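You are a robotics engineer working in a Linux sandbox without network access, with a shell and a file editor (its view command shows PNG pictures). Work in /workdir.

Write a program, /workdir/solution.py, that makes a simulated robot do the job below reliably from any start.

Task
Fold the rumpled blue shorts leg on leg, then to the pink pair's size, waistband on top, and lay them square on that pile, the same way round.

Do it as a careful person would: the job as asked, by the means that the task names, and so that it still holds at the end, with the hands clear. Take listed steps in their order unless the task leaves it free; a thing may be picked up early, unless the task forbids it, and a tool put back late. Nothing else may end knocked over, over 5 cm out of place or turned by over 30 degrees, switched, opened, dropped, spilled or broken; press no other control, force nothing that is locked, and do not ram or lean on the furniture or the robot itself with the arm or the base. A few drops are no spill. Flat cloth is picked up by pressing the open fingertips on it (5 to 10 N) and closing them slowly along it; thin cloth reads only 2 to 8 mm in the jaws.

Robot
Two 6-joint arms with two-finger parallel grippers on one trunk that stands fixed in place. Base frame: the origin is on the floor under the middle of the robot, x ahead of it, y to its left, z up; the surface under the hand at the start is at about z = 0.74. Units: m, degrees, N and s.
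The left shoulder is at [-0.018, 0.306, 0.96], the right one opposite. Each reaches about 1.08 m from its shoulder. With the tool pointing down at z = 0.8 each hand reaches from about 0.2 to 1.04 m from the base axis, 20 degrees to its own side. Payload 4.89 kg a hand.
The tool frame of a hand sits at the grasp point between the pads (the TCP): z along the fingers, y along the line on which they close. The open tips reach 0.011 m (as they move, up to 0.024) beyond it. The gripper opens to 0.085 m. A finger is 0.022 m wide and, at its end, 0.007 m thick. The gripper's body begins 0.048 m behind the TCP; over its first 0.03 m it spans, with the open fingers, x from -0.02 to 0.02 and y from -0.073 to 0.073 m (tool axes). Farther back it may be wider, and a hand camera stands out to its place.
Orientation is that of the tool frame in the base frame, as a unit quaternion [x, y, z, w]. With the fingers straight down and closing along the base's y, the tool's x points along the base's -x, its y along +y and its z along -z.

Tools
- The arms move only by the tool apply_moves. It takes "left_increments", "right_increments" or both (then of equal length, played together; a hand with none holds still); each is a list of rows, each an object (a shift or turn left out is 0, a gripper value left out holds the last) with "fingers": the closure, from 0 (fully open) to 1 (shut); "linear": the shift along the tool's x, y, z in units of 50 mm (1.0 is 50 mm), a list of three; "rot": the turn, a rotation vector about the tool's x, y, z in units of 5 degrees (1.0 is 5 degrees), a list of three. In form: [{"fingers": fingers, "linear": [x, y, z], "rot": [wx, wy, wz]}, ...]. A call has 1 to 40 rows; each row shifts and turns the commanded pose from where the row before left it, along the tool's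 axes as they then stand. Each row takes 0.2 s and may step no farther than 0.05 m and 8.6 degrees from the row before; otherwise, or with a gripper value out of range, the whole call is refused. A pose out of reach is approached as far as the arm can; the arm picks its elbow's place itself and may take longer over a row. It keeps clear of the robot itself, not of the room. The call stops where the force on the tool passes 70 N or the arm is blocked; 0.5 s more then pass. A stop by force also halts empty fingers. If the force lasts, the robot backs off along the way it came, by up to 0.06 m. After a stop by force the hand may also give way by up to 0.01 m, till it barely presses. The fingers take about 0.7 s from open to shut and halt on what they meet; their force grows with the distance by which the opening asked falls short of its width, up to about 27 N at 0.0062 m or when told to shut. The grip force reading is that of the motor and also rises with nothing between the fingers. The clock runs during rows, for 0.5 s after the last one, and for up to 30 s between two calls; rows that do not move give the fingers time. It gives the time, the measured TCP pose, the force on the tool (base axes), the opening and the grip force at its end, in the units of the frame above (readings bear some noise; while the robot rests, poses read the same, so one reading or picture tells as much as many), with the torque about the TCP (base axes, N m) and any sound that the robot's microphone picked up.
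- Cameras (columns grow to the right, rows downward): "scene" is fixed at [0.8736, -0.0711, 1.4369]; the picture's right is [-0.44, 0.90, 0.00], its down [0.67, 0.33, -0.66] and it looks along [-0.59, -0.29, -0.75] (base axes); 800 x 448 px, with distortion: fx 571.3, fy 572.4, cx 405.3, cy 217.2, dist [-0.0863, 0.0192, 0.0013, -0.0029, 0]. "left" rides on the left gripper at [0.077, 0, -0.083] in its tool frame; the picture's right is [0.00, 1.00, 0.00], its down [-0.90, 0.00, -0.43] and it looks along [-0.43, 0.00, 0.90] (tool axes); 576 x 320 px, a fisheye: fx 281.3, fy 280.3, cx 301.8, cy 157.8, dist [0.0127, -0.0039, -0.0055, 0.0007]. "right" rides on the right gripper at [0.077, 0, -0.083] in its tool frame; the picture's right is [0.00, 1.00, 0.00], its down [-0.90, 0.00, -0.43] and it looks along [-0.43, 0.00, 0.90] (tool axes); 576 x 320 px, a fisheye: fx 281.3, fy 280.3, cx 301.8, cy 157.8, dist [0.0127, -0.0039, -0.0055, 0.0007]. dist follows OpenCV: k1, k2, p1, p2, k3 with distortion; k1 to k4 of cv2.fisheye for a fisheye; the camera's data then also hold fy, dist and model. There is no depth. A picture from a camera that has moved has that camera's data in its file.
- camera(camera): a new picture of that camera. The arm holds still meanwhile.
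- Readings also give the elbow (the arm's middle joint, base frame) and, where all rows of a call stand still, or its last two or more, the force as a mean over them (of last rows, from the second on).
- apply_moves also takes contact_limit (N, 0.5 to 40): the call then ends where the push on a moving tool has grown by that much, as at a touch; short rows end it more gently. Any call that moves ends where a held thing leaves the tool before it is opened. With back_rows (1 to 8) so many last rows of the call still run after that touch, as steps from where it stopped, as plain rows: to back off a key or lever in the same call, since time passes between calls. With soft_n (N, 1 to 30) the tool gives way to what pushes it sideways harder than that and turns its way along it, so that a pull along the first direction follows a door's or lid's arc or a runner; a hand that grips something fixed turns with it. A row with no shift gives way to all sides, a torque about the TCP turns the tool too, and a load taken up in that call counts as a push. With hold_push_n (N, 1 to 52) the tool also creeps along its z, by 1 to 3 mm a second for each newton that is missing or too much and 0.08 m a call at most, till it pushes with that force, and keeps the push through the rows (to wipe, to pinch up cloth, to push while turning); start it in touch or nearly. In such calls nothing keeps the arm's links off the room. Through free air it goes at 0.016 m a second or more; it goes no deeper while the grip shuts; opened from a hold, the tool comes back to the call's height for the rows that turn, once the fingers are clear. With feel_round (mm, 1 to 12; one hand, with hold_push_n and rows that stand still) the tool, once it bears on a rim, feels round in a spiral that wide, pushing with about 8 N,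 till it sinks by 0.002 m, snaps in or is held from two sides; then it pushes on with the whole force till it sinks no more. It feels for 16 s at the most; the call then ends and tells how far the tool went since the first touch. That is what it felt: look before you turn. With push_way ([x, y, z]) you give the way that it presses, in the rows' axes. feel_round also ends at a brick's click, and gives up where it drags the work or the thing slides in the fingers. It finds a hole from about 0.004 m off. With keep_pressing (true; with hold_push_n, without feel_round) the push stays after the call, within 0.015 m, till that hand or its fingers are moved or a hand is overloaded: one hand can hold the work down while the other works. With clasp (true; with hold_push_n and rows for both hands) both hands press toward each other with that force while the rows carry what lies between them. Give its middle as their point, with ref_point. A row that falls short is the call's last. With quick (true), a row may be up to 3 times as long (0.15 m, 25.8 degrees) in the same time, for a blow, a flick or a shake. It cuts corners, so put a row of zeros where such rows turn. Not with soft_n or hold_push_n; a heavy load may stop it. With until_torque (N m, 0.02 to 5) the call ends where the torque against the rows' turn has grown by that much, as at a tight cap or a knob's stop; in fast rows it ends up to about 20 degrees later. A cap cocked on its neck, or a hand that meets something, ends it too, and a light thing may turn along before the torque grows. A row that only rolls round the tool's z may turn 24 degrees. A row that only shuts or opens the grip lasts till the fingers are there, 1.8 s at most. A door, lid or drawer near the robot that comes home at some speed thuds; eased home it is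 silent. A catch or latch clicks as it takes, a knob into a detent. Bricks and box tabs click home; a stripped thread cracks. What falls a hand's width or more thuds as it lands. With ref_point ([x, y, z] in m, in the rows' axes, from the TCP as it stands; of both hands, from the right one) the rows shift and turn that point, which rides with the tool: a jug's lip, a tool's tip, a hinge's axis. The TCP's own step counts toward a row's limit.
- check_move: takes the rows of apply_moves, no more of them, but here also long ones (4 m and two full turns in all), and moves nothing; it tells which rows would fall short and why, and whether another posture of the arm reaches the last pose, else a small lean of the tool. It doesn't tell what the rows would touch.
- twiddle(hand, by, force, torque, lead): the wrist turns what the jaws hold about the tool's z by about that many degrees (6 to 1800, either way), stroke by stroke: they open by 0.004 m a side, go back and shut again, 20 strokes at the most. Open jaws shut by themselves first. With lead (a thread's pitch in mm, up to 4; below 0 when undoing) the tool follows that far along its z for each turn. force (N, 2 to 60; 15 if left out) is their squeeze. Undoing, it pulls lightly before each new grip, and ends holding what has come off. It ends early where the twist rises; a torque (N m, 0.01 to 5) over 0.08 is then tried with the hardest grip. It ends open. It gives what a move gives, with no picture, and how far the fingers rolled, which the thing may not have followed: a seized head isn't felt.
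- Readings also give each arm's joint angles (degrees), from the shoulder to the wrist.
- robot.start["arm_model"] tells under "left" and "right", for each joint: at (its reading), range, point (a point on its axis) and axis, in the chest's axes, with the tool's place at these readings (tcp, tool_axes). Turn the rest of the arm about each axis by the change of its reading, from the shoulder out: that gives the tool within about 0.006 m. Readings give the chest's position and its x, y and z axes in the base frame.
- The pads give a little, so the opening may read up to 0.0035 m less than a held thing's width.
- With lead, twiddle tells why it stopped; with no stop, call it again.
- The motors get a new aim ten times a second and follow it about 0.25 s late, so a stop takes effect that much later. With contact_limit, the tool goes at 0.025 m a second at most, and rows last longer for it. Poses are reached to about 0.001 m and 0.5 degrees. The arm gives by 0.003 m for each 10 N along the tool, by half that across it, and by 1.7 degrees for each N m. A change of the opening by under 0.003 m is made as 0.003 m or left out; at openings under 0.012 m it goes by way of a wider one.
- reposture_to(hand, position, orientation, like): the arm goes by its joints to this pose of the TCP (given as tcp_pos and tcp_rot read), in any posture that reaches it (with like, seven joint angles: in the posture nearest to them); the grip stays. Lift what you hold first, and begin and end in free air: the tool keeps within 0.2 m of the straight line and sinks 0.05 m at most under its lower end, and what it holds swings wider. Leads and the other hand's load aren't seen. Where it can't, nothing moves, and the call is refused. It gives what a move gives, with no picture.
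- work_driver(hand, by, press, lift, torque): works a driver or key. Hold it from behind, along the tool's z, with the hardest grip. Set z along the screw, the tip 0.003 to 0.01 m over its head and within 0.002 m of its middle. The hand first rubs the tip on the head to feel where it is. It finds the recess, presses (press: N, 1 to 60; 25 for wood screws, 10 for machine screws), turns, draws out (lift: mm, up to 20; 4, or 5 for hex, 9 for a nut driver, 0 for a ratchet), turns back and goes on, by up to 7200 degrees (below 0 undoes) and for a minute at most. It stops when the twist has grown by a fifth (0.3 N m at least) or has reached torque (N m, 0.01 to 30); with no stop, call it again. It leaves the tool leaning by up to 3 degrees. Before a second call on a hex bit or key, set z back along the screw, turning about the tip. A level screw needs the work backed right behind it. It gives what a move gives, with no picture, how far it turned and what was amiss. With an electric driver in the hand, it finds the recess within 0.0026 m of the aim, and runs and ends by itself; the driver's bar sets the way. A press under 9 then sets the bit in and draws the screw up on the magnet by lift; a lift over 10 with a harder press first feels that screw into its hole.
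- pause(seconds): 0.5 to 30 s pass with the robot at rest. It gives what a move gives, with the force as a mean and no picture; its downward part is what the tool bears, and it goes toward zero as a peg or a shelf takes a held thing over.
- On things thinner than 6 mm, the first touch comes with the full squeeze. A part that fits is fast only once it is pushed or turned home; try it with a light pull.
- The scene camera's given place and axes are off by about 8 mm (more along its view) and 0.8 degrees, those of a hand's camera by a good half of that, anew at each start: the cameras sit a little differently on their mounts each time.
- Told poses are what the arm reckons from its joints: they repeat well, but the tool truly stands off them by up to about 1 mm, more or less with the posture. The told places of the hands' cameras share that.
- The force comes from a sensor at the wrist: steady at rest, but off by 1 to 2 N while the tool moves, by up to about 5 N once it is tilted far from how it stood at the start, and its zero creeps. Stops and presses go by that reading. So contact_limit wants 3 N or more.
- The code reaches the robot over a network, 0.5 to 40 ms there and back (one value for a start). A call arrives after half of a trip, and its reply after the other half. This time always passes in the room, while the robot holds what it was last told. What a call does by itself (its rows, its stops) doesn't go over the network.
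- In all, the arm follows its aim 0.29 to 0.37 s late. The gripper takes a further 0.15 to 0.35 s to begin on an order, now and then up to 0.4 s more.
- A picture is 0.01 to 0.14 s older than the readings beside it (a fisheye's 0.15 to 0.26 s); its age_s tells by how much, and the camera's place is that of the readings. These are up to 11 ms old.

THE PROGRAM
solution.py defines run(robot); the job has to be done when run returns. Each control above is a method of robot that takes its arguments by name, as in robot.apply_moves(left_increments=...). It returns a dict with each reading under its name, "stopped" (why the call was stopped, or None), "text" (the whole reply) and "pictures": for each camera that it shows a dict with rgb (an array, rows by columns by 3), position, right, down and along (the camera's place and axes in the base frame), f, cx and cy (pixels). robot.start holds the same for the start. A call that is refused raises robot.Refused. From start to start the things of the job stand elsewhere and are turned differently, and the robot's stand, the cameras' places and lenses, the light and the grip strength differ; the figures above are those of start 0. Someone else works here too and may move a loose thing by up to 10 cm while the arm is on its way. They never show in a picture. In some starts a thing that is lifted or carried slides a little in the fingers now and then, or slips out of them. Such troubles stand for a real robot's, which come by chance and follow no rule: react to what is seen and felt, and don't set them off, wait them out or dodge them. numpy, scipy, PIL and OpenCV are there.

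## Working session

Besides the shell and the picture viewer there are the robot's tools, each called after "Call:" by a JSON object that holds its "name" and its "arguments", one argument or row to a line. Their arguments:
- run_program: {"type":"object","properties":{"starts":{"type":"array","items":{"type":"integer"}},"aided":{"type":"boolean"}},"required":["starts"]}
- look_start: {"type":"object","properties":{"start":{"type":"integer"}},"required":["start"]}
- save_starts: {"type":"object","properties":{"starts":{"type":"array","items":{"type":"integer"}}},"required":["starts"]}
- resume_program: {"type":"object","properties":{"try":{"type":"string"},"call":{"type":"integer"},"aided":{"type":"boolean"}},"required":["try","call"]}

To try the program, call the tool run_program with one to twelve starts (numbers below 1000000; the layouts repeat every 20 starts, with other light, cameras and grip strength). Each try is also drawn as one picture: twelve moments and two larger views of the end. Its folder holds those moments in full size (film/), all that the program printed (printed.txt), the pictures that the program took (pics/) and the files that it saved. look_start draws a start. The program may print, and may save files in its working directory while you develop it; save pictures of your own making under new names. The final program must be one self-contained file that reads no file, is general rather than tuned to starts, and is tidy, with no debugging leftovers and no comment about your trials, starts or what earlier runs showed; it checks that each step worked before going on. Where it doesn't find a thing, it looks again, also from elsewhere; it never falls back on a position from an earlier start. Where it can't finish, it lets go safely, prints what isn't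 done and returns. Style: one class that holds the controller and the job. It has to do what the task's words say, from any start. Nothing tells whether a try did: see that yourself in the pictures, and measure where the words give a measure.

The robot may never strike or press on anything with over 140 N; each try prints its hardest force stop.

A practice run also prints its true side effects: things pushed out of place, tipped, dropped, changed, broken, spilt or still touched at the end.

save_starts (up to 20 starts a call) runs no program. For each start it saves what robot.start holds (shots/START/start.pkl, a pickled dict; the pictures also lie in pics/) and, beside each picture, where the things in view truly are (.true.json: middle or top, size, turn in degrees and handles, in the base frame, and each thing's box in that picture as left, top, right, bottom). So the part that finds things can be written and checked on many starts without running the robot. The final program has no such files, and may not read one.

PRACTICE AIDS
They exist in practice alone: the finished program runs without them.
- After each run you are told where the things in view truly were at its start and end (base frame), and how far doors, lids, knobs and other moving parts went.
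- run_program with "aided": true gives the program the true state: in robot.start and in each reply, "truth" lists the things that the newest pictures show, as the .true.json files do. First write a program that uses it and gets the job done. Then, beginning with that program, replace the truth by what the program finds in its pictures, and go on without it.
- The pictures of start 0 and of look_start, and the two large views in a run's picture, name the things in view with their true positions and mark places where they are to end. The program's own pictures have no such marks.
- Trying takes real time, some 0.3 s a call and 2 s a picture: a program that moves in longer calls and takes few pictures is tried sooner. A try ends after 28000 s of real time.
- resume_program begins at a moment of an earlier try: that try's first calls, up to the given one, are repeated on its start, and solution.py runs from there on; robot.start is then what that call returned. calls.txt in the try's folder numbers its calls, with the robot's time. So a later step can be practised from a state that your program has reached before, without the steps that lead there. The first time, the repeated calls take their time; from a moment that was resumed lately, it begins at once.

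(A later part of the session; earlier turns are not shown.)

```bash
cd /workdir && sed -n 1,480p dev/main.py
```

```text
"""Folds the blue shorts leg on leg, then to the pink pair's size, and lays them on that pile.

A pose is [x, y, z, yaw, lean_x, lean_y]: the place of the shut fingertips, the tool's turn about
the vertical, and how far the fingers swing from straight down toward the base's x and y (degrees).
"""
from itertools import combinations, permutations, product
from types import SimpleNamespace

import cv2
import numpy as np
from scipy import ndimage, optimize
from scipy.spatial.transform import Rotation as Rot

HANDS = ("left", "right")
SIDE = {"left": 1.0, "right": -1.0}
OTHER = {"left": "right", "right": "left"}
TABLE = 0.74        # height of the table
PILE = 0.032        # height of the pile on it
JAW = 0.085         # widest opening
TIP = 0.023         # from the TCP to the shut fingertips
STRETCHED = 0.80    # from shoulder to wrist, arm nearly straight
FARTHEST = 1.03     # x that both hands reach together, high over the table
CAMERA = np.array([0.077, 0.0, -0.083 - TIP])                         # from the fingertips, in tool axes
GIRTH = np.array([0.07, 0.085, 0.085, 0.08, 0.08, 0.08, 0.07, 0.04])  # room around each point of an arm's skeleton
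CELL = 0.002        # of the map on which pictures are merged
GRID = np.stack(np.meshgrid(np.arange(0.1, 1.3, CELL), np.arange(-1.1, 1.1, CELL), indexing="ij"), -1)
LAST_REDO = 48      # the last step at which an untidy fold is undone
MOST_STEPS = 64
MOST_SETBACKS = 8   # in a row

# How hanging shorts are laid out, by the kind of hold: (share of the way back, height, offset to the left).
# They are flung where the wall leaves them room to swing out, and swept more gently where it does not.
FLINGS = {"narrow": ((0, 0.5, 0), (0, 0.43, -0.007), (0.12, 0.37, -0.013), (0.7, 0.135, -0.08), (1, 0.012, 0)),
          "wide": ((0, 0.48, 0), (0, 0.39, 0), (0.1, 0.31, 0), (1, 0.012, 0)),
          "waist": ((0, 0.52, 0), (0, 0.43, 0), (0.1, 0.36, 0), (1, 0.012, 0))}
SWEEPS = {"narrow": ((0, 0.49, 0), (0.06, 0.46, -0.007), (0.12, 0.43, -0.013), (0.7, 0.155, -0.08), (1, 0.012, 0)),
          "wide": ((0, 0.53, 0), (0, 0.42, 0), (0.05, 0.385, 0), (0.1, 0.35, 0), (0.28, 0.31, 0), (1, 0.012, 0)),
          "waist": ((0, 0.53, 0), (0, 0.45, 0), (0.06, 0.425, 0), (0.125, 0.395, 0), (1, 0.012, 0))}


def unit(v):
    return np.asarray(v, float) / (np.linalg.norm(v) + 1e-12)


def distance(a, b):
    return np.linalg.norm(np.subtract(a, b), axis=-1)


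def heading(v):
    return float(np.degrees(np.arctan2(v[1], v[0])))


def toward(angle):
    return np.array([np.cos(np.radians(angle)), np.sin(np.radians(angle))])


def left_of(v):
    return np.array([-v[1], v[0]])


def wrap(angle, period=360.0):
    return (angle + period / 2) % period - period / 2


# ---------------------------------------------------------------- the arms

def pose_at(xy, height, yaw, lean=(0.0, 0.0)):
    return np.array([xy[0], xy[1], TABLE + height, yaw, lean[0], lean[1]])


def axes(pose):
    swing = Rot.from_rotvec([pose[5], -pose[4], 0.0], degrees=True)
    return (swing * Rot.from_rotvec([0.0, 0.0, pose[3]], degrees=True)).as_matrix() * [-1, 1, -1]


def shortening(opening):
    """How far the fingertips draw back as the jaws open."""
    return TIP + 0.0332 - np.sqrt(0.0572 ** 2 - (opening / 2 - 0.006) ** 2)


def shoulder(hand):
    return np.array([0.06, 0.42 * SIDE[hand], 0.96])


def pan(hand, wrist):
    """The heading of the arm's plane when its wrist is there."""
    d = wrist[:2] - shoulder(hand)[:2]
    return heading(d) + SIDE[hand] * np.degrees(np.arcsin(min(0.134 / np.linalg.norm(d), 1.0)))


def skeleton(hand, pose):
    """The upper arm's root, both sides of the elbow, the three wrist joints, the gripper's body and its camera."""
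    R = axes(pose)
    wrist = pose[:3] - (0.242 + TIP) * R[:, 2]
    out = np.append(toward(pan(hand, wrist)), 0.0)
    across = np.append(left_of(out), 0.0)
    offset = 0.134 * SIDE[hand] * across
    knuckle = wrist - 0.1 * unit(np.cross(R[:, 2], across))
    arm = knuckle + offset - shoulder(hand)
    length = np.linalg.norm(arm)
    rise = np.arctan2(arm[2], arm @ out) + np.arccos(min((0.425 ** 2 + length ** 2 - 0.392 ** 2) / (0.85 * length), 1.0))
    elbow = shoulder(hand) + 0.425 * (np.cos(rise) * out + [0, 0, np.sin(rise)])
    return np.array([shoulder(hand) - offset, elbow - offset, elbow, knuckle + offset, knuckle, wrist,
                     pose[:3] - 0.09 * R[:, 2], pose[:3] + R @ CAMERA])


def trespass(poses, room):
    """By how much the poses overstep the arms' reach, the walls, the table and each other (m)."""
    over, beads = [], []
    for hand, pose in poses.items():
        bones = skeleton(hand, pose)
        over += [distance(bones[3], shoulder(hand)) - STRETCHED,
                 0.3 - distance(bones[5, :2], shoulder(hand)[:2]),
                 max(np.max(bones[:, 0] + GIRTH), pose[0] + 0.04) - room.back,
                 room.side - min(np.min(bones[:, 1] - GIRTH), pose[1] - 0.03),
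                 min(pose[2], TABLE + 0.1) + 0.045 - bones[7, 2]]
        chain = np.column_stack([bones, 0.88 * GIRTH])
        beads.append(np.linspace(chain[:-1], chain[1:], 6).reshape(-1, 4))
    if len(beads) == 2:
        a, b = beads[0][:, None], beads[1]
        over.append(np.max(a[..., 3] + b[:, 3] - distance(a[..., :3], b[:, :3])))
    return np.maximum(over, 0.0)


def leaned(poses, room):
    """The poses with the fingers leaned by as little as makes them workable."""
    def with_lean(extra):
        return {h: p + [0, 0, 0, 0, *e] for (h, p), e in zip(poses.items(), extra.reshape(-1, 2))}

    def cost(extra):
        return np.append(extra, 2000 * trespass(with_lean(extra), room))

    if not trespass(poses, room).any():
        return poses
    return with_lean(optimize.least_squares(cost, np.ones(2 * len(poses)), bounds=(-55, 55), ftol=1e-3, max_nfev=30).x)


def workable(poses, room):
    """The leaned poses, drawn in toward easy reach together where leaning is not enough."""
    for _ in range(30):
        result = leaned(poses, room)
        over = trespass(result, room).max()
        if over < 0.006:
            break
        inward = unit([0.55, 0.0] - np.mean([p[:2] for p in poses.values()], 0)) * [1.0, 0.3]
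        poses = {h: p + [*unit(inward) * max(over, 0.01), 0, 0, 0, 0] for h, p in poses.items()}
    return result


# ---------------------------------------------------------------- the pictures

def project(pic, points):
    """Pixels of base-frame points in a hand camera's fisheye picture, and their angle off its axis."""
    x, y, z = np.moveaxis((points - pic.position) @ pic.axes, -1, 0)
    r = np.hypot(x, y) + 1e-12
    angle = np.arctan2(r, z)
    bent = angle * np.polyval([*pic.dist[3::-1], 1.0], angle ** 2) / r
    return np.stack([pic.f * x * bent + pic.cx, pic.fy * y * bent + pic.cy], -1).astype(np.float32), angle


def past_fingers(pic, pose):
    """The pixels that the open fingers of the camera's own hand leave free."""
    mask = np.ones(pic.rgb.shape[:2], np.uint8)
    parts = (((-0.016, 0.016), (0.037, 0.057), (-0.053, -0.008)), ((-0.02, 0.022), (0.034, 0.072), (-0.073, -0.045)))
    for side, part in product((-1, 1), parts):
        box = np.array(list(product(*part))) * [1, side, 1]
        cv2.fillConvexPoly(mask, cv2.convexHull(project(pic, pose[:3] + box @ axes(pose).T)[0].astype(np.int32)), 0)
    return mask


def top_view(pictures, height):
    """The pictures merged into a map of the level plane that high over the table."""
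    plane = np.dstack([GRID, np.full(GRID.shape[:2], TABLE + height)])
    total, weights = np.zeros(plane.shape), np.zeros(plane.shape[:2])
    for pic in pictures:
        pixels, angle = project(pic, plane)
        weight = cv2.remap(pic.free, pixels, None, cv2.INTER_NEAREST) * (angle < 0.98) / distance(plane, pic.position) ** 16
        total += cv2.remap(pic.rgb, pixels, None, cv2.INTER_LINEAR, borderMode=cv2.BORDER_REPLICATE) * weight[..., None]
        weights += weight
    rgb = total / np.maximum(weights, 1e-9)[..., None]
    r, g, b = np.log(cv2.GaussianBlur(rgb, (0, 0), 0.8) + 5).transpose(2, 0, 1)
    cold, magenta = b - r, r + b - 2 * g
    return SimpleNamespace(rgb=rgb, seen=weights > 0, cold=cold, magenta=magenta, blue=cold > 0.14,
                           pink=(magenta > 0.15) & (cold > -0.62) & (cold < 0.05))


def trued(pic, error):
    """The picture with its camera's turn, shift and focal length corrected."""
    return SimpleNamespace(**{**vars(pic), "axes": pic.axes @ Rot.from_rotvec(error[:3]).as_matrix(),
                              "position": pic.position + pic.axes @ error[3:6],
                              "f": pic.f * (1 + error[6]), "fy": pic.fy * (1 + error[6])})


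def matches(first, second):
    """Where the same details lie on the maps of two pictures."""
    views = [top_view([pic], 0.01) for pic in (first, second)]
    grey = [v.rgb[..., 0] / (cv2.GaussianBlur(v.rgb[..., 0], (0, 0), 6) + 10) for v in views]
    grey = [np.clip(250 * g - 110, 0, 255).astype(np.uint8) for g in grey]
    shared = ndimage.minimum_filter(views[0].seen & views[1].seen, 41).astype(np.uint8)
    spots = cv2.goodFeaturesToTrack(grey[0], 80, 0.02, 8, mask=shared, blockSize=9)
    if spots is None:
        return np.zeros((2, 0, 3))
    moved, found, _ = cv2.calcOpticalFlowPyrLK(*grey, spots, None, winSize=(25, 25), maxLevel=1)
    return [np.insert(GRID[0, 0] + CELL * p[found == 1][:, ::-1], 2, TABLE + 0.01, 1) for p in (spots, moved)]


def camera_error(pictures):
    """The correction under which pictures taken at one place, with the hand turned, agree best."""
    pairs = [(pair, matches(*pair)) for pair in combinations(pictures, 2)]

    def corrected(pic, points, error):
        x, y, z = ((points - pic.position) @ pic.axes).T
        pic, off = trued(pic, error), np.hypot(x, y) + 1e-9
        rays = np.column_stack([x, y, off / np.tan(np.arctan2(off, z) / (1 + error[6]))]) @ pic.axes.T
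        return (pic.position + rays * (points[:, 2:] - pic.position[2]) / rays[:, 2:])[:, :2]

    def misfit(error):
        apart = np.vstack([corrected(a, here, error) - corrected(b, there, error) for (a, b), (here, there) in pairs])
        return np.append(np.arcsinh(apart / 0.0007), error / np.repeat([0.008, 0.004, 0.012], [3, 3, 1]))

    return optimize.least_squares(misfit, np.zeros(7), x_scale=0.005).x


def patch(mask, least=0.012):
    """The largest patch in a mask of the map, or None if it is smaller than `least` (m^2)."""
    labels, _ = ndimage.label(ndimage.binary_opening(mask, np.ones((3, 3))))
    sizes = np.bincount(labels.ravel(), minlength=2)[1:] * CELL ** 2
    if sizes.max() < least:
        return None
    mask = ndimage.binary_fill_holes(labels == 1 + sizes.argmax())
    contour = cv2.findContours(mask.astype(np.uint8), cv2.RETR_EXTERNAL, cv2.CHAIN_APPROX_NONE)[0][0][:, 0]
    points = GRID[mask]
    return SimpleNamespace(mask=mask, points=points, centre=points.mean(0), area=len(points) * CELL ** 2,
                           outline=GRID[contour[:, 1], contour[:, 0]])


def creased(view, shape):
    """The points of the cloth that lie in the shadow of a crease."""
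    grey = cv2.GaussianBlur(np.log(view.rgb.sum(2) + 15), (0, 0), 1.5)
    return GRID[(ndimage.grey_closing(grey, 11) - grey > 0.09) & ndimage.minimum_filter(shape.mask, 11)]


def extreme(shape, direction):
    return shape.outline[np.argmax(shape.outline @ direction)]


def inward(shape, point):
    return unit(shape.points[distance(shape.points, point) < 0.045].mean(0) - point)


def corners(shape):
    """The outline's outward corners, each with its angle."""
    angles = np.array([np.sum(distance(shape.points, p) < 0.04) for p in shape.outline[::2]]) * CELL ** 2 * 360 / (np.pi * 0.04 ** 2)
    angles += np.linspace(0, 0.01, len(angles))
    sharp = (angles == ndimage.minimum_filter1d(angles, 21, mode="wrap")) & (angles < 150)
    return list(zip(shape.outline[::2][sharp], angles[sharp]))


def notches(shape):
    """The deepest point of each bay in the outline."""
    hull = np.sort(cv2.convexHull(shape.outline.astype(np.float32), returnPoints=False).ravel())
    for a, b in zip(hull, np.append(hull[1:], hull[0] + len(shape.outline))):
        bay = np.take(shape.outline, range(a, b + 1), 0, mode="wrap")
        depth = np.abs((bay - bay[0]) @ left_of(unit(bay[-1] - bay[0])))
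        if depth.max() > 0.03:
            yield bay[depth > depth.max() - 0.004].mean(0)


def find_waistband(shape):
    """The waistband's ends and the crotch, if the shorts lie spread with these in their outline."""
    best = None
    for ((a, angle_a), (b, angle_b)), crotch in product(combinations(corners(shape), 2), notches(shape)):
        middle, across = (a + b) / 2, unit(a - b)
        down = left_of(across) * np.sign(left_of(across) @ (crotch - middle))
        bulge = distance(np.linspace(a, b, 12)[:, None], shape.outline).min(1).max()
        flaws = [(distance(a, b) - 0.345) / 0.055, ((crotch - middle) @ down - 0.278) / 0.042, (crotch - middle) @ across / 0.06,
                 (shape.centre - middle) @ across / 0.04, np.max((shape.outline - middle) @ down) / 0.51,
                 bulge / 0.035, max(angle_a, angle_b) / 145, 0.115 / shape.area]
        if np.abs(flaws).max() < 1 and (best is None or np.linalg.norm(flaws) < best.flaw):
            best = SimpleNamespace(ends=(a, b), middle=middle, down=down, crotch=crotch, bulge=bulge, flaw=np.linalg.norm(flaws))
    return best


def lies_flat(shape, waist, leeway):
    """Whether the shorts lie smooth, with both legs side by side and pointing away from the robot."""
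    down = unit(waist.crotch - waist.middle)
    probes = [waist.crotch + down * along + left_of(down) * side * out
              for side in (-1, 1) for along, out in ((0.135, 0.1), (0.125, 0.17), (0.0, 0.2))]
    flaws = [(0.22 - shape.area) / 0.012, waist.bulge / 0.015, len(shape.creases) / 650,
             np.sum(distance(shape.creases, waist.crotch - 0.1 * down) < 0.11) / 150]
    return (max(flaws) < leeway and distance(*waist.ends) > 0.335 and abs(heading(down)) < 50
            and all(distance(shape.points, p).min() < 0.004 for p in probes))


def lies_front_up(shape, waist):
    """The front is cut lower than the back: when it is on top, the waistband's seam lies farther inside the outline."""
    along, across = np.meshgrid(np.arange(-0.03, 0.13, CELL), np.arange(-0.04, 0.04, CELL))
    points = waist.middle + along[..., None] * waist.down + across[..., None] * left_of(waist.down)
    cells = tuple(np.round((points - GRID[0, 0]) / CELL).astype(int).T)
    shade = np.log(shape.view.rgb.sum(2) + 15)[cells].mean(1)[shape.mask[cells].mean(1) > 0.5]
    depth = CELL * np.arange(len(shade))
    return depth[np.argmax((ndimage.grey_closing(shade, 15) - shade) * (np.abs(depth - 0.054) < 0.027))] > 0.045


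def find_strip(shape, leeway):
    """The shorts' long axis, from the waistband to the hems, if they lie smoothly leg on leg."""
    axis = np.linalg.eigh(np.cov(shape.points.T))[1][:, 1]
    axis *= -np.sign(np.sum(((shape.points - shape.centre) @ axis) ** 3))
    waist_in, waist_out, hem_in, hem_out = (extreme(shape, a * axis + b * left_of(axis)) for a, b in ((-1, -0.9), (-1, 0.7), (1, -0.8), (1, 0.8)))
    flaws = [(distance(waist_in, waist_out) - 0.17) / 0.022, (distance(hem_in, hem_out) - 0.26) / 0.03,
             (distance(waist_in, hem_in) - 0.449) / 0.026, (distance(waist_out, hem_out) - 0.472) / 0.022,
             (shape.area - 0.114) / 0.006, np.sum((shape.creases - shape.centre) @ axis < 0) / 650, len(shape.creases) / 1300]
    return axis if np.abs(flaws).max() < leeway else None


def find_pile(shape):
    """The pink pair's middle, size and outline about the middle, the way from its fold to its waistband, and that to its open side."""
    centre, size, angle = cv2.minAreaRect(shape.outline.astype(np.float32))
    empty = centre - shape.centre
    out = toward(angle if size[0] > size[1] else angle + 90)
    up, out = (way * np.sign(way @ empty) for way in (left_of(out), out))
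    return SimpleNamespace(centre=np.array(centre), size=np.sort(size), outline=shape.outline - centre, up=up, out=out)


def on_pile(pile, points):
    """The points in the pile's own axes."""
    return (points - pile.centre) @ np.column_stack([pile.up, pile.out])


def off_pile(pile, points):
    """How far the points lie outside the pile's edges."""
    return np.max(np.abs(on_pile(pile, points)) - pile.size / 2, -1)


def untidiness(packet, pile):
    """The worst way in which the folded shorts differ from the pile under them; 1 is the most that is still neat."""
    outline = on_pile(pile, packet.outline)
    beyond = np.array([-outline.min(0), outline.max(0)]) - pile.size / 2 - [[0.003, 0.003], [0.003, 0.004]]
    apart = distance(packet.outline[:, None], pile.centre + pile.outline).min(1)
    grey = np.log(packet.view.rgb.sum(2) + 15)
    ripples = cv2.GaussianBlur(grey, (0, 0), 2.5) - cv2.GaussianBlur(grey, (0, 0), 8)
    seat = np.abs(on_pile(pile, GRID) + pile.size / 2 - 0.11).max(-1) < 0.07
    pink = patch(packet.view.pink, 0.002)
    return max(np.abs(beyond).max() / 0.015, np.abs(beyond.sum(0)).max() / 0.018, apart.mean() / 0.012, ripples[seat].std() / 0.032,
               len(packet.creases) / 2200, off_pile(pile, pink.outline).max() / 0.018 if pink else 0.0)


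def find_room(view, shorts, pink):
    """The table's near edge, the walls behind it and beside the pile, and where other things begin on its left."""
    xs, ys = GRID[:, 0, 0], GRID[0, :, 1]
    bare = view.seen & ~ndimage.maximum_filter(shorts.mask | pink.mask, 13)
    colour = np.ma.array(view.cold, mask=~bare | (np.abs(ys - shorts.centre[1]) > 0.3))
    step = np.ma.median(np.abs(sum(np.roll(colour, i, 0) - np.roll(colour, -i, 0) for i in range(1, 7)) / 5), 1).filled(1.0)
    edges = xs[(step > 0.18) & (step == ndimage.maximum_filter1d(step, 15))]
    near = np.max(edges[edges < shorts.centre[0] - 0.1], initial=xs[0])
    back = np.min(edges[edges > shorts.centre[0] + 0.1], initial=xs[-1])
    rows = (xs > near + 0.03) & (xs < back - 0.03)
    things = bare & ((np.abs(view.cold - np.ma.median(colour[rows])) > 0.42) | (view.magenta > 0.11))
    things = ndimage.binary_opening(things, np.ones((5, 5)))[rows].any(0)
    left = np.min(ys[things & (ys > shorts.points[:, 1].max())], initial=shorts.centre[1] + 0.5)
    return SimpleNamespace(near=near, back=back - 0.01, left=left - 0.01, side=pink.points[:, 1].min() - 0.025)


# ---------------------------------------------------------------- the robot and its job

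class Setback(Exception):
    """A step went wrong; the hands let go and the job goes on from what is then seen."""


class ShortsFolder:
    def __init__(self, robot):
        self.robot = robot
        self.state = robot.start
        self.errors = {h: np.zeros(7) for h in HANDS}
        self.room = SimpleNamespace(back=np.inf, side=-np.inf)
        self.middle = np.array([0.55, 0.0])  # of the free part of the table, between the pile and the other things
        self.pile = None
        self.home = None        # where the pile belongs, once it has been drawn out
        self.drawn = False
        self.done = ["sought"]  # what has been done to the shorts, step by step
        self.let_go = []        # where both hands last laid down their corners
        self.misses = 0         # pinches in a row that caught nothing
        self.steps = 0

    # Moving

    def pose(self, hand):
        R = Rot.from_quat(self.state[hand + "_tcp_rot"]).as_matrix()
        tip = self.state[hand + "_tcp_pos"] + TIP * R[:, 2]
        _, _, z, w = Rot.from_matrix(R * [-1, 1, -1]).as_quat()
        arm = pan(hand, tip - 0.265 * R[:, 2])
        lean = unit(R[:2, 2]) * np.degrees(np.arccos(min(-R[2, 2], 1.0)))
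        return np.array([*tip, arm + wrap(2 * heading((w, z)) - arm), *lean])

    def send(self, rows, **options):
        self.state = self.robot.apply_moves(**{h + "_increments": r for h, r in rows.items()}, **options)
        if self.state["stopped"]:
            raise Setback(self.state["stopped"])

    def follow(self, path, speed, opening=None):
        """Takes the hands in straight lines through a list of {hand: pose}."""
        step, turn = 0.2 * speed, 40 * speed if speed > 0.22 else 7.0
        at = {h: self.pose(h) for h in path[0]}
        rows = {h: [] for h in at}
        for goal in path:
            count = int(max(max(distance(goal[h][:3], at[h][:3]) / step, distance(goal[h][3:], at[h][3:]) / turn) for h in at)) + 1
            for h in at:
                line = np.linspace(at[h], goal[h], count + 1)
                for a, b in zip(line, line[1:]):
                    A, B = axes(a), axes(b)
                    shift = b[:3] - a[:3] - TIP * (B[:, 2] - A[:, 2])
                    rows[h].append({"linear": (A.T @ shift / 0.05).tolist(),
                                    "rot": (Rot.from_matrix(A.T @ B).as_rotvec(degrees=True) / 5).tolist(),
                                    **({} if opening is None else {"fingers": 1 - opening / JAW})})
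            at = goal
        for i in range(0, max(map(len, rows.values())), 40):
            self.send({h: r[i:i + 40] for h, r in rows.items()}, quick=speed > 0.22)
        if any(distance(self.pose(h)[:3], at[h][:3]) > 0.025 for h in at):
            raise Setback("a hand fell short of its goal")

    def move(self, path, speed=0.4, opening=None):
        """Follows the path, with the fingers leaned as reach, the walls and the other arm demand."""
        at = {h: self.pose(h) for h in path[0]}
        steps, stride = [], 0.2 * speed * max(int(0.62 / speed), 1)
        for goal in path:
            count = int(max(distance(goal[h][:3], at[h][:3]) for h in at) / stride) + 1
            steps += [workable({h: at[h] + (goal[h] - at[h]) * (i + 1) / count for h in at}, self.room) for i in range(count)]
            at = goal
        self.follow(steps, speed, opening)

    def lifted(self, hands, by, onward=(0.0, 0.0)):
        return {h: self.pose(h) + [*onward, by, 0, 0, 0] for h in hands}

    # Looking

    def look(self, places, yaws, height=0.54, roll=0.0):
        """Pictures from straight above the places, {hand: xy}."""
        goals = {}
        for h, xy in places.items():
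            goals[h] = pose_at(xy, height, yaws[h], [roll, 0] - 15 * toward(yaws[h]))
            goals[h][:3] -= axes(goals[h]) @ CAMERA
        self.move([goals], opening=JAW)
        self.state = self.robot.pause(seconds=0.5)
        pictures = []
        for h in places:
            pic = SimpleNamespace(**self.robot.camera(camera=h)["pictures"][h])
            pic.axes = np.column_stack([pic.right, pic.down, pic.along])
            pic.free = past_fingers(pic, self.pose(h))
            pictures.append(trued(pic, self.errors[h]))
        return pictures

    def look_around(self, xy, yaw=90.0, roll=0.0):
        return self.look({h: np.add(xy, [0, 0.18 * SIDE[h]]) for h in HANDS}, {h: yaw * SIDE[h] for h in HANDS}, roll=roll)

    def get_bearings(self):
        """Finds the shorts and the pile, trues the hand cameras and measures the free part of the table."""
        for place in ((0.52, 0.05), (0.7, 0.05), (0.52, 0.3)):
            view = top_view(self.look_around(place, 0.0), 0.02)
            shorts, pink = patch(view.blue), patch(view.pink)
            if shorts and pink:
                break
        else:
            raise Setback("the blue shorts and the pink pair are not both in sight")
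        self.room.side = pink.points[:, 1].min() - 0.025
        looks = [self.look_around(shorts.centre, *turn) for turn in ((0, 0), (90, 18), (90, -10))]
        pictures = []
        for h, own in zip(HANDS, zip(*looks)):
            self.errors[h] = camera_error(own)
            pictures += [trued(pic, self.errors[h]) for pic in own]
        pink = self.see_pile(pink.centre)
        view = top_view(pictures, 0.0)
        self.room = find_room(view, patch(view.blue) or shorts, pink)
        self.centre_work()
        self.done.append("found")

    def centre_work(self):
        self.middle = np.array([self.room.near + self.room.back, self.room.left + self.pile.centre[1] + self.pile.size[1] / 2]) / 2

    def search(self, colour, height, pictures):
        """The patch of that colour in the pictures; more are taken all over the table until it is seen whole."""
```

```bash
cd /workdir && sed -n 480,940p dev/main.py; cat dev/x6.py
```

```text
        """The patch of that colour in the pictures; more are taken all over the table until it is seen whole."""
        for shift in (None, (0.1, -0.15), (-0.15, 0.15), (-0.15, -0.35), (0.15, 0.2), (0.1, -0.35)):
            if shift:
                pictures += self.look_around(self.middle + shift, 0.0)
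            view = top_view(pictures, height)
            shape = patch(getattr(view, colour))
            if shape and view.seen[ndimage.maximum_filter(shape.mask, 7)].all():
                shape.creases, shape.view = creased(view, shape), view
                return shape
        raise Setback(f"the {colour} shorts are not in sight")

    def look_at_pile(self, xy):
        return self.look({"right": xy + [0, 0.07]}, {"right": 0.0}, 0.5)

    def see_pile(self, about):
        pink = self.search("pink", PILE - 0.004, self.look_at_pile(about))
        pile = find_pile(pink)
        if self.pile and (np.abs(pile.size - self.pile.size).max() > 0.015 or min(pile.up @ self.pile.up, pile.out @ self.pile.out) < 0):
            raise Setback("the pile is partly hidden")
        self.pile = pile
        return pink

    def survey(self):
        """The shorts on the table; the pile is looked at again if it shows where it should not."""
        shorts = self.search("blue", 0.008, self.look_around(self.middle - [0.05, 0]))
        pink = patch(shorts.view.pink)
        if pink and off_pile(self.pile, pink.outline).max() > 0.03:
            self.see_pile(self.pile.centre)
            if not self.drawn:
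                self.centre_work()
        return shorts

    # Holding cloth

    def pinchable(self, xy):
        """Whether the fingers keep clear there of the table's edge, the wall, the other things and the pile's edge."""
        return (self.room.near + 0.025 < xy[0] < self.room.back - 0.04 and xy[1] < self.room.left - 0.045
                and not -0.04 < off_pile(self.pile, xy) < 0.05)

    def plan_pinches(self, grips, turn, free=0.0):
        """The best poses for {hand: (xy, heading of the jaws)} from which the hands can turn on by `turn`, and their cost."""
        choices = []
        for h, (xy, jaws) in grips.items():
            options = []
            for flip, off, pitch in product((-90, 90), np.arange(-free, free + 1, 30.0), range(-32, 33, 8)):
                yaw = pan(h, xy) + wrap(jaws + flip + off - pan(h, xy))
                height = PILE * (off_pile(self.pile, xy) < 0.01) + 0.003 + 0.011 * abs(np.sin(np.radians(pitch)))
                pose = pose_at(xy, height, yaw, pitch * toward(yaw))
                twist = max(abs(yaw - pan(h, xy)), abs(yaw + turn + 25))
                options.append((abs(pitch) + 0.4 * abs(off) + 0.02 * twist + 10 * max(twist - 135, 0) + 1e4 * trespass({h: pose}, self.room).max(), pose))
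            choices.append(sorted(options, key=lambda option: option[0])[:14])
        plans = [(dict(zip(grips, poses)), sum(costs)) for costs, poses in (zip(*pair) for pair in product(*choices))]
        return min(((poses, cost + 1e4 * trespass(poses, self.room).max()) for poses, cost in plans), key=lambda plan: plan[1])

    def pinch(self, poses, opening, thickness=0.0):
        """Presses the open fingertips on the cloth, closes them along it and lifts it a little."""
        def tips(height):
            return {h: p + [*(shortening(opening) * axes(p)[:, 2] + [0, 0, height]), 0, 0, 0] for h, p in poses.items()}

        self.misses += 1
        self.move([tips(0.1)], opening=opening)
        self.follow([tips(0.03), tips(0.01), tips(0.003), tips(0.0)], 0.2)
        for _ in range(3):
            light = [h for h in poses if self.state[h + "_ft_force"][2] < 5.0]
            if light:
                self.send({h: [{}] * 4 for h in light}, hold_push_n=7)
        widths = [*np.linspace(opening, 0.014, int(opening / 0.008)), 0.0]
        closing = [{"fingers": 1 - b / JAW, "linear": [0, 0, (shortening(b) - shortening(a)) / 0.05]} for a, b in zip(widths, widths[1:])]
        self.send({h: closing + [{}] * 5 + [{"linear": (axes(p)[2] * rise / 0.05).tolist()} for rise in (0.002, 0.002, 0.004, 0.004, 0.008)]
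                   for h, p in poses.items()})
        self.tighten(poses)
        if not all(self.holds(h) and self.state[h + "_grip_width"] > thickness for h in poses):
            raise Setback("a pinch caught too little cloth")
        self.misses = 0
        self.done.append("lifted")

    def tighten(self, hands):
        """Shuts weak grips anew."""
        for _ in range(2):
            weak = [h for h in hands if self.state[h + "_grip_force"] < 14]
            if weak:
                self.send({h: [{"fingers": 1 - (self.state[h + "_grip_width"] + 0.003) / JAW}, {"fingers": 1.0}] for h in weak})

    def holds(self, hand):
        return 0.0002 < self.state[hand + "_grip_width"] < 0.03

    def carry(self, path, speed=0.18):
        self.move(path, speed)
        if not all(map(self.holds, path[0])):
            raise Setback("the cloth slipped out of a hand")

    def release(self, hands, opening=0.045, onward=(0.0, 0.0)):
        """Lets go, after easing any stretch that would make the cloth spring, and tips the held edge over `onward`."""
        if len(hands) == 2 and self.tension() > 1.5:
            now = {h: self.pose(h) for h in hands}
            ease = unit(now["left"][:3] - now["right"][:3]) * min(0.0005 * self.tension(), 0.008)
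            self.follow([{h: now[h] - [*SIDE[h] * ease, 0, 0, 0] for h in hands}], 0.1)
        self.send({h: [{"fingers": 1 - opening / JAW}] for h in hands})
        self.let_go = [self.pose(h)[:2] for h in hands]
        self.move([self.lifted(hands, rise, onward) for rise in (0.02, 0.1)], 0.2)

    def hold(self):
        """What both hands hold, as (middle x, y, height, heading from right to left, span), and a function from such figures to poses."""
        now = {h: self.pose(h) for h in HANDS}
        line, middle = now["left"][:2] - now["right"][:2], (now["left"] + now["right"]) / 2

        def poses(x, y, height, angle, span, tilt=0.0):
            half = span / 2 * toward(tilt)
            return {h: pose_at((x, y) + SIDE[h] * half[0] * toward(angle), height - SIDE[h] * half[1],
                               now[h][3] + wrap(angle - heading(line))) for h in HANDS}

        return np.array([*middle[:2], middle[2] - TABLE, 90 + wrap(heading(line) - 90), np.linalg.norm(line)]), poses

    def tension(self):
        line = unit(self.pose("left")[:3] - self.pose("right")[:3])
        return np.subtract(self.state["right_ft_force"], self.state["left_ft_force"]) @ line / 2

    def stand_aside(self, hand):
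        y = max(self.middle[1] + 0.45, 0.3) if hand == "left" else self.middle[1] - 0.42
        self.move([{hand: pose_at((0.45, y), 0.4, 0.0)}], opening=JAW)

    # Laying the shorts out flat

    def trail(self, hand):
        """Lets the shorts hang free from one hand and draws them out along the table."""
        start = self.pose(hand)
        ends = {"left": self.room.left - 0.13, "right": self.pile.centre[1] + self.pile.size[1] / 2 + 0.09}
        first, last = (np.array([self.middle[0] - 0.08, y]) for y in (ends[OTHER[hand]] + 0.07 * SIDE[hand], ends[hand]))
        self.carry([{hand: pose_at(start[:2], max(start[2] - TABLE, 0.45), start[3])}, {hand: pose_at(first, 0.64, start[3])}], 0.22)
        self.carry([{hand: pose_at(first + t * (last - first), height, start[3])} for t, height in ((0, 0.54), (0.2, 0.46), (1, 0.04))])
        self.release([hand])
        self.let_go = []
        self.done[-1] = "shaken out"

    def shake_out(self, grip):
        """Picks the shorts up by their top layer alone, so that whatever is folded falls open."""
        poses, _ = min((self.plan_pinches({h: grip}, 0.0, 60) for h in HANDS), key=lambda plan: plan[1])
        hand, = poses
        self.stand_aside(OTHER[hand])
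        self.pinch(poses, 0.042 if self.misses else 0.03)
        self.trail(hand)

    def top_grip(self, shorts):
        """Inside the sharpest corner; after each miss it is the next sharpest, and the shorts' middle comes last."""
        points = [point for point, _ in sorted(corners(shorts), key=lambda corner: corner[1])]
        grips = [(point + 0.04 * inward(shorts, point), heading(inward(shorts, point)) + 90) for point in points]
        grips = [grip for grip in grips if self.pinchable(grip[0])]
        grips.append((min(shorts.points[::25], key=lambda p: distance(p, shorts.centre) - self.pinchable(p)), 90.0))
        return grips[self.misses % len(grips)]

    def plan_pair(self, grips, free):
        """Shares two grips out between the hands."""
        plans = []
        for left, right in permutations(grips):
            turn = wrap(90 - heading(left[0] - right[0]))
            if abs(turn) < 125:
                poses, cost = self.plan_pinches({"left": left, "right": right}, turn, free)
                plans.append((poses, cost + 0.6 * abs(turn)))
        return min(plans, key=lambda plan: plan[1])[0]

    def spread(self, widest, slack, again=False):
        """Lifts what both hands hold, stretches it and lays it out toward the robot. Gives the span at which it was taut."""
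        start, poses = self.hold()

        def level(x, height, span):
            y = np.clip(0.0, self.middle[1] - 0.045, self.middle[1] + 0.03) if slack else self.middle[1] - 0.015
            return np.array([x, min(y, self.room.left - 0.165 - span / 2), height, 90, span])

        end = max(np.clip(self.room.near + 0.06, 0.325, 0.545), self.room.near + 0.045)
        x, span = min(end + 0.135, FARTHEST - 0.355), start[4] - 0.005
        self.carry([poses(*start + (level(x, 0.53, span) - start) * [t, t, rise, t, 1])
                    for t, rise in ((0.05, 0.2), (0.25, 0.45), (0.5, 0.7), (0.75, 0.9), (1, 1))], 0.22)
        while span < widest and self.tension() < 2.2:
            span += 0.025 if slack and self.tension() < 1.0 else 0.007
            self.carry([poses(*level(x, 0.53, span))])
        taut = span - 0.0008 * self.tension()
        span = min(taut - slack, 0.6)
        narrowing = max(span - 2 * (self.room.left - self.middle[1] - 0.125), 0)
        kind = "waist" if not slack else "wide" if taut > 0.45 else "narrow"
        far = min(end + (0.6 if kind == "wide" and not again else 0.49), FARTHEST)
        path, speed = FLINGS[kind], 0.62
        if far > self.room.back - 0.1:
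            far, path, speed = min(self.room.back - 0.04, FARTHEST), SWEEPS[kind], 0.48
        self.carry([poses(*level(far + (end - far) * t, height, span - narrowing * t * t) + [0, aside, 0, 0, 0])
                    for t, height, aside in path], speed)
        self.release(HANDS)
        return taut

    def corner_grip(self, shorts, point, angle):
        """A sharp corner is pinched from both its edges, a blunt one across its edge; each miss moves the grip inward."""
        way = inward(shorts, point)
        depth, jaws = (0.022, 90) if (angle < 115) == (self.misses % 2 == 0) else (0.016, 0)
        for more in (0.0, 0.015, 0.03):
            xy = point + (depth + 0.008 * self.misses + more) * way
            if self.pinchable(xy):
                return xy, heading(way) + jaws
        return None

    def open_out(self, shorts, again=False):
        """Spreads the shorts by two sharp corners far apart along one side: new ones, or `again` by those last held."""
        def merit(pair):
            (a, angle_a), (b, angle_b) = pair
            reused = sum(any(distance(p, held) < 0.07 for held in self.let_go) for p in (a, b))
            aside = abs((shorts.centre - a) @ left_of(unit(b - a)))
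            return distance(a, b) + aside - 0.002 * (max(angle_a, 95) + max(angle_b, 95)) + (0.11 if again else -0.11) * reused

        usable = [corner for corner in corners(shorts) if self.corner_grip(shorts, *corner)]
        pairs = [pair for pair in combinations(usable, 2) if distance(pair[0][0], pair[1][0]) > 0.22]
        for pair in sorted(pairs, key=merit, reverse=True)[:5]:
            poses = self.plan_pair([self.corner_grip(shorts, *corner) for corner in pair], 60)
            if trespass(poses, self.room).max() < 0.008:
                self.pinch(poses, 0.04)
                taut = self.spread(0.66, 0.015, again)
                self.done[-1] = "opened by the hems" if taut > 0.595 else "opened"
                return
        self.shake_out(self.top_grip(shorts))

    def waist_grips(self, waist):
        """Grips across the waistband, near its ends."""
        return [(end + 0.022 * unit(waist.middle - end) + (0.012 + 0.006 * self.misses) * waist.down, heading(waist.down))
                for end in waist.ends]

    def lay_flat(self, shorts, waist):
        """Spreads the shorts by the ends of their waistband, or by other corners if those are out of reach."""
        grips = self.waist_grips(waist)
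        poses = self.plan_pair(grips, 30)
        if trespass(poses, self.room).max() > 0.008 or not all(self.pinchable(xy) for xy, _ in grips):
            self.open_out(shorts)
            return
        self.pinch(poses, 0.04)
        self.spread(0.365, 0.0)
        self.done[-1] = "laid flat"

    # Folding

    def fold_legs(self, shorts, waist):
        """Lifts the shorts by their centre line, waistband high, so that the legs fall together, and lays them on their side."""
        down = unit(waist.crotch - waist.middle)
        grips = {"left": (waist.crotch - (0.016 + 0.006 * self.misses) * down, heading(down) + 90),
                 "right": (waist.middle + (0.02 if lies_front_up(shorts, waist) else 0.038) * down, heading(down) + 90)}
        angle, tilt, depth = 68, 30, 0.46
        self.pinch(self.plan_pinches(grips, angle - heading(down))[0], 0.048)
        start, poses = self.hold()
        span, way = start[4], toward(angle - 90)
        reach, drop = span * toward(tilt)
        aside = np.clip(self.room_needed() - 0.11, 0.0, 0.042)
        end = [min(self.room.back - 0.125, 0.96), self.middle[1] - 0.19 + aside] + reach / 2 * toward(angle)
        top = np.array([*end - way * (depth + 0.09), depth + 0.035 - drop / 2, angle, span])
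        lift = ((0, 0.25, 0), (0, 0.55, 0.1), (0.1, 0.95, 0.3), (0.5, 1, 0.65), (1, 1, 1))
        self.carry([poses(*start + (top - start) * [t, t, rise, turn, 1], tilt) for t, rise, turn in lift])
        brush = [poses(*top + [*way * ahead, -sink, 0, 0], tilt) for ahead, sink in ((0.0, 0.025), (0.15, 0.095))]
        low = poses(*end - way * drop, 0.01 + drop / 2, angle, span, tilt)
        self.carry([*brush, low, {**low, "right": low["right"] + [*way * drop, -drop, 0, 0, 0]}], 0.16)
        self.release(HANDS, 0.03, (0.03, 0.0))
        self.done[-1] = "leg on leg"

    def fold_grips(self, shorts, axis):
        """Grips near both ends of the line at which the shorts fold to the pile's length and width."""
        length, width = self.pile.size
        folds = []
        for flare in np.arange(13.0, 16.6, 0.5):
            down = toward(heading(axis) - flare)
            along, across = shorts.outline @ down, shorts.outline @ left_of(down)
            fold = np.percentile(along, 1) + length - 0.008
            ends = across[np.abs(along - fold) < 0.012]
            inner, outer = ends[ends < ends.mean()].mean(), ends[ends > ends.mean()].mean()
            grips = {h: (fold * down + at * left_of(down), heading(down)) for h, at in zip(HANDS, (inner + 0.035, outer - 0.03))}
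            folds.append((abs(across.max() - inner + 0.005 - width), grips))
        return min(folds, key=lambda fold: fold[0])[1]

    def lay_path(self, centre, span):
        """Holds along which the hanging, folded shorts are laid on a pile there."""
        length, width = self.pile.size
        fold = centre - (length / 2 - 0.022) * self.pile.up + (span / 2 + 0.036 - width / 2) * self.pile.out
        return [(*fold + ahead * self.pile.up, PILE + height, heading(-self.pile.out), span)
                for ahead, height in ((0.285, 0.295), (0.27, 0.255), (0.14, 0.125), (0.0, 0.015))]

    def fold_onto_pile(self, shorts, axis):
        """Lifts the shorts across the hips, so that they fold to size, and lays them on the pile, waistband on top."""
        grips = self.fold_grips(shorts, axis)
        line = grips["left"][0] - grips["right"][0]
        self.pinch(self.plan_pinches(grips, wrap(heading(-self.pile.out) - heading(line)))[0], 0.065, 0.0045)
        start, poses = self.hold()
        top, *rest = self.lay_path(self.pile.centre, start[4] + 0.005)
        self.carry([poses(*start + (top - start) * [t, t, rise, turn, rise])
                    for t, rise, turn in ((0, 0.4, 0), (0, 0.85, 0), (0.05, 1, 0.3), (0.3, 1, 0.6), (0.7, 1, 0.9), (1, 1, 1))], 0.16)
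        self.done[-1] = "on the pile"
        self.carry([poses(*hold) for hold in rest], 0.12)
        self.release(HANDS, 0.05)

    # Bringing the pile within reach of both hands

    def room_needed(self):
        """How far the pile has to come out along the table for both hands to work over it."""
        def fits(hold, most):
            x, y, height, angle, span = hold
            poses = leaned({h: pose_at((x, y) + SIDE[h] * span / 2 * toward(angle), height, -90) for h in HANDS}, self.room)
            return trespass(poses, self.room).max() < 0.005 and all(np.linalg.norm(p[4:]) < most for p in poses.values())

        for shift in (0.0, *np.arange(0.06, 0.25, 0.02)):
            leans = np.array([45, 45, 35, 25]) + (0 if shift else 8)
            if all(map(fits, self.lay_path(self.pile.centre + [0, shift], 0.21), leans)):
                break
        return shift

    def draw_pile(self, by):
        """Slides the pile to the left under the right hand's fingertips."""
        if self.home is None:
            self.home = self.pile.centre
        spot = self.pile.centre + [-0.005, 0.045]
        self.move([{"right": pose_at(spot, PILE + 0.08, -90)}], opening=JAW)
        self.follow([{"right": pose_at(spot, PILE - shortening(JAW), -90)}], 0.1)
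        self.send({"right": [{}] * 5}, hold_push_n=16)
        count = int(by / 0.014) + 1
        self.drawn = True
        self.send({"right": [{"linear": (axes(self.pose("right"))[1] * (by + 0.008) / count / 0.05).tolist()}] * count}, hold_push_n=16)
        self.pile.centre = self.pile.centre + [0, by]
        self.move([self.lifted(["right"], 0.1)], 0.2)
        self.see_pile(self.pile.centre)

    def push_pile_home(self):
        """Pushes the pile back to its place by its side."""
        def tips(centre, gap, height):
            return {"right": pose_at(centre + [-0.009, self.pile.outline[:, 1].max() + gap], height, -90, (0, -25))}

        self.move([tips(self.pile.centre, 0.045, 0.12)], opening=JAW)
        self.follow([tips(self.pile.centre, 0.045, 0.002)], 0.15)
        self.follow([tips(self.home, 0.005, 0.002)], 0.06)
        self.pile.centre, self.drawn = self.home, False
        self.follow([tips(self.home, 0.05, 0.01), tips(self.home, 0.06, 0.15)], 0.2)

    # The job

    def see_packet(self):
        return self.search("blue", PILE + 0.01, self.look_at_pile(self.pile.centre))

    def finish(self):
        """Checks the shorts on the pile and puts the pile back. If they do not lie neatly, takes them off again."""
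        limit = min(0.7 + self.steps / 100, 1.0)
        self.stand_aside("left")
        packet = self.see_packet()
        neat = untidiness(packet, self.pile) < limit
        if self.drawn:
            self.push_pile_home()
            packet = self.see_packet()
            neat = neat and untidiness(packet, self.pile) < limit + 0.25
        if neat or self.steps > LAST_REDO:
            self.done.append("neat" if neat else "left untidy on the pile")
            return
        self.done.append("found untidy")
        waistband = self.pile.centre + (self.pile.size[0] / 2 - 0.035) * self.pile.up
        if distance(packet.points, waistband).min() < 0.01:
            self.shake_out((waistband, heading(self.pile.out)))

    def fold_to_size(self, shorts, leeway):
        """Brings the pile within reach, or, once it is, folds the shorts onto it."""
        axis = find_strip(shorts, min(leeway, 1.4) + 0.2 * self.drawn)
        if axis is None or self.misses >= 3:
            self.done.append("found untidy")
            self.misses = 0
            return
        if not self.drawn:
            self.see_pile(self.pile.centre)
            shift = self.room_needed()
            if shift:
                self.draw_pile(shift)
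                return
        self.fold_onto_pile(shorts, axis)

    def work_toward_leg_on_leg(self, shorts, leeway):
        last = self.done[-1]
        waist = find_waistband(shorts) if self.misses < 3 else None
        in_vain = waist and last == "laid flat" and (distance(*waist.ends) < 0.335 or self.done[-2] == last)
        bunched = shorts.area < 0.09 and last not in ("found", "shaken out")
        again = last == "opened by the hems" and self.done[-2] != last and shorts.area > 0.145
        circling = (all(step.startswith("opened") for step in self.done[-4:])
                    or all(step.startswith(("opened", "laid")) for step in self.done[-7:]))
        if waist and lies_flat(shorts, waist, leeway + self.misses):
            self.fold_legs(shorts, waist)
        elif waist and not in_vain:
            self.lay_flat(shorts, waist)
        elif bunched or last == "found untidy" or self.misses >= 3 or (circling and not again):
            self.shake_out(self.top_grip(shorts))
        else:
            self.open_out(shorts, again)

    def advance(self):
        """Looks at the shorts and does the step that they call for."""
        leeway = min(1 + self.steps / 40, 2.0)
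        if self.done[-1] == "sought":
            self.get_bearings()
        elif self.done[-1] == "on the pile":
            self.finish()
        elif self.done[-1] == "leg on leg":
            self.fold_to_size(self.survey(), leeway)
        elif self.drawn:
            self.stand_aside("left")
            self.push_pile_home()
        else:
            self.work_toward_leg_on_leg(self.survey(), leeway)

    def recover(self):
        """Lays down whatever still hangs from a hand, lets go and lifts the hands clear."""
        for attempt in range(5):
            hanging = [h for h in HANDS if self.holds(h) and self.pose(h)[2] > TABLE + 0.15]
            try:
                if hanging and attempt < 2:
                    self.send({OTHER[hanging[0]]: [{"fingers": 0.0}]})
                    self.stand_aside(OTHER[hanging[0]])
                    self.trail(hanging[0])
                else:
                    self.send({h: [{"fingers": 0.4}] for h in HANDS})
                    self.move([self.lifted(HANDS, 0.1)], 0.2)
                return
            except (Setback, self.robot.Refused) as trouble:
                print("While letting go:", trouble)

    def work(self):
        setbacks = 0
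        while (self.done[-1] not in ("neat", "left untidy on the pile")
               and self.steps < MOST_STEPS + 3 * self.drawn and setbacks < MOST_SETBACKS):
            self.steps += 1
            try:
                self.advance()
                setbacks = 0
            except (Setback, self.robot.Refused) as trouble:
                print("Setback:", trouble)
                setbacks += 1
                self.recover()
        if self.done[-1] == "neat":
            print("Done: the blue shorts lie neatly folded on the pile.")
        else:
            print("Not done: the blue shorts do not lie neatly folded on the pile; they were last", self.done[-1])
        if self.drawn:
            print("Not done: the pile is not back in its place.")


def run(robot):
    ShortsFolder(robot).work()
MOST_STEPS=7;LAST_REDO=0
class Exp(Dev):
    def plan_pair(j,grips,free):
        if j.done[-2:]==['found','opened'] and free==30:
            for l,r in permutations(grips):
                t=wrap(90-heading(l[0]-r[0]))
                if -130<t<-100: print('swap');return j.plan_pinches(dict(left=l,right=r),t,free)[0]
        return super().plan_pair(grips,free)
    def shake_out(j,g): j.steps=99
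    def fold_legs(self, shorts, waist):
        down = unit(waist.crotch - waist.middle)
        grips = {"left": (waist.crotch - (0.016 + 0.006 * self.misses) * down, heading(down) + 90),
                 "right": (waist.middle + (0.03 if VAR=='Q' else 0.038) * down, heading(down) + 90)}
        angle, tilt, depth = (68, 22, .43) if VAR=='P' else (68, 30, 0.46)
        self.pinch(self.plan_pinches(grips, angle - heading(down))[0], 0.048)
        start, poses0 = self.hold()
        def poses(*a):
            p=poses0(*a)
            if VAR=='R': p['right'][4:]=-28*toward(a[3])
            return p
        span, way = start[4], toward(angle - 90)
        reach, drop = span * toward(tilt)
        aside = np.clip(self.room_needed() - 0.11, 0.0, 0.042)
        end = [min(self.room.back - 0.125, 0.96), self.middle[1] - 0.19 + aside] + reach / 2 * toward(angle)
        top = np.array([*end - way * (depth + 0.09), depth + 0.035 - drop / 2, angle, span])
        lift = ((0, 0.25, 0), (0, 0.55, 0.1), (0.1, 0.95, 0.3), (0.5, 1, 0.65), (1, 1, 1))
        self.carry([poses(*start + (top - start) * [t, t, rise, turn, 1], tilt) for t, rise, turn in lift])
        cv2.imwrite(f's{SPY.n:03d}.png',self.robot.camera(camera='scene')['pictures']['scene']['rgb'][...,::-1]);note('HANG')
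        brush = [poses(*top + [*way * ahead, -sink, 0, 0], tilt) for ahead, sink in ((0.0, 0.025), (0.15, 0.095))]
        low = poses(*end - way * drop, 0.01 + drop / 2, angle, span, tilt)
        self.carry([*brush, low, {**low, "right": (low["right"] + [*way * drop, -drop, 0, 0, 0])*[1,1,1,1,0,0]}], 0.16)
        self.release(HANDS, 0.03, (0.03, 0.0))
        self.done[-1] = "leg on leg"
    def fold_to_size(self, shorts, leeway):
        axis = find_strip(shorts, 2.5)
        if axis is None: self.steps=99;return
        if not self.drawn:
            self.see_pile(self.pile.centre)
            shift = self.room_needed()
            if shift:
                self.draw_pile(shift)
                return
        self.fold_onto_pile(shorts, axis)
def run(robot):
    global JOB,VAR
    k=int(np.argmin(distance(STARTS,robot.start['left_tcp_pos'][:2])))
    VAR='P' if k in (1,16,0,9) else 'Q' if k in (4,17,5,12) else 'R'
    robot=Spy(robot);JOB=Exp(robot);print('var',VAR)
    try:
        JOB.work()
        if JOB.done[-1].startswith(('opened','laid','leg')): JOB.survey()
        if JOB.done[-1]=='on the pile': JOB.finish()
    except Exception: note(_tb.format_exc())
    note('DONE',JOB.done,'t',robot.t)
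```

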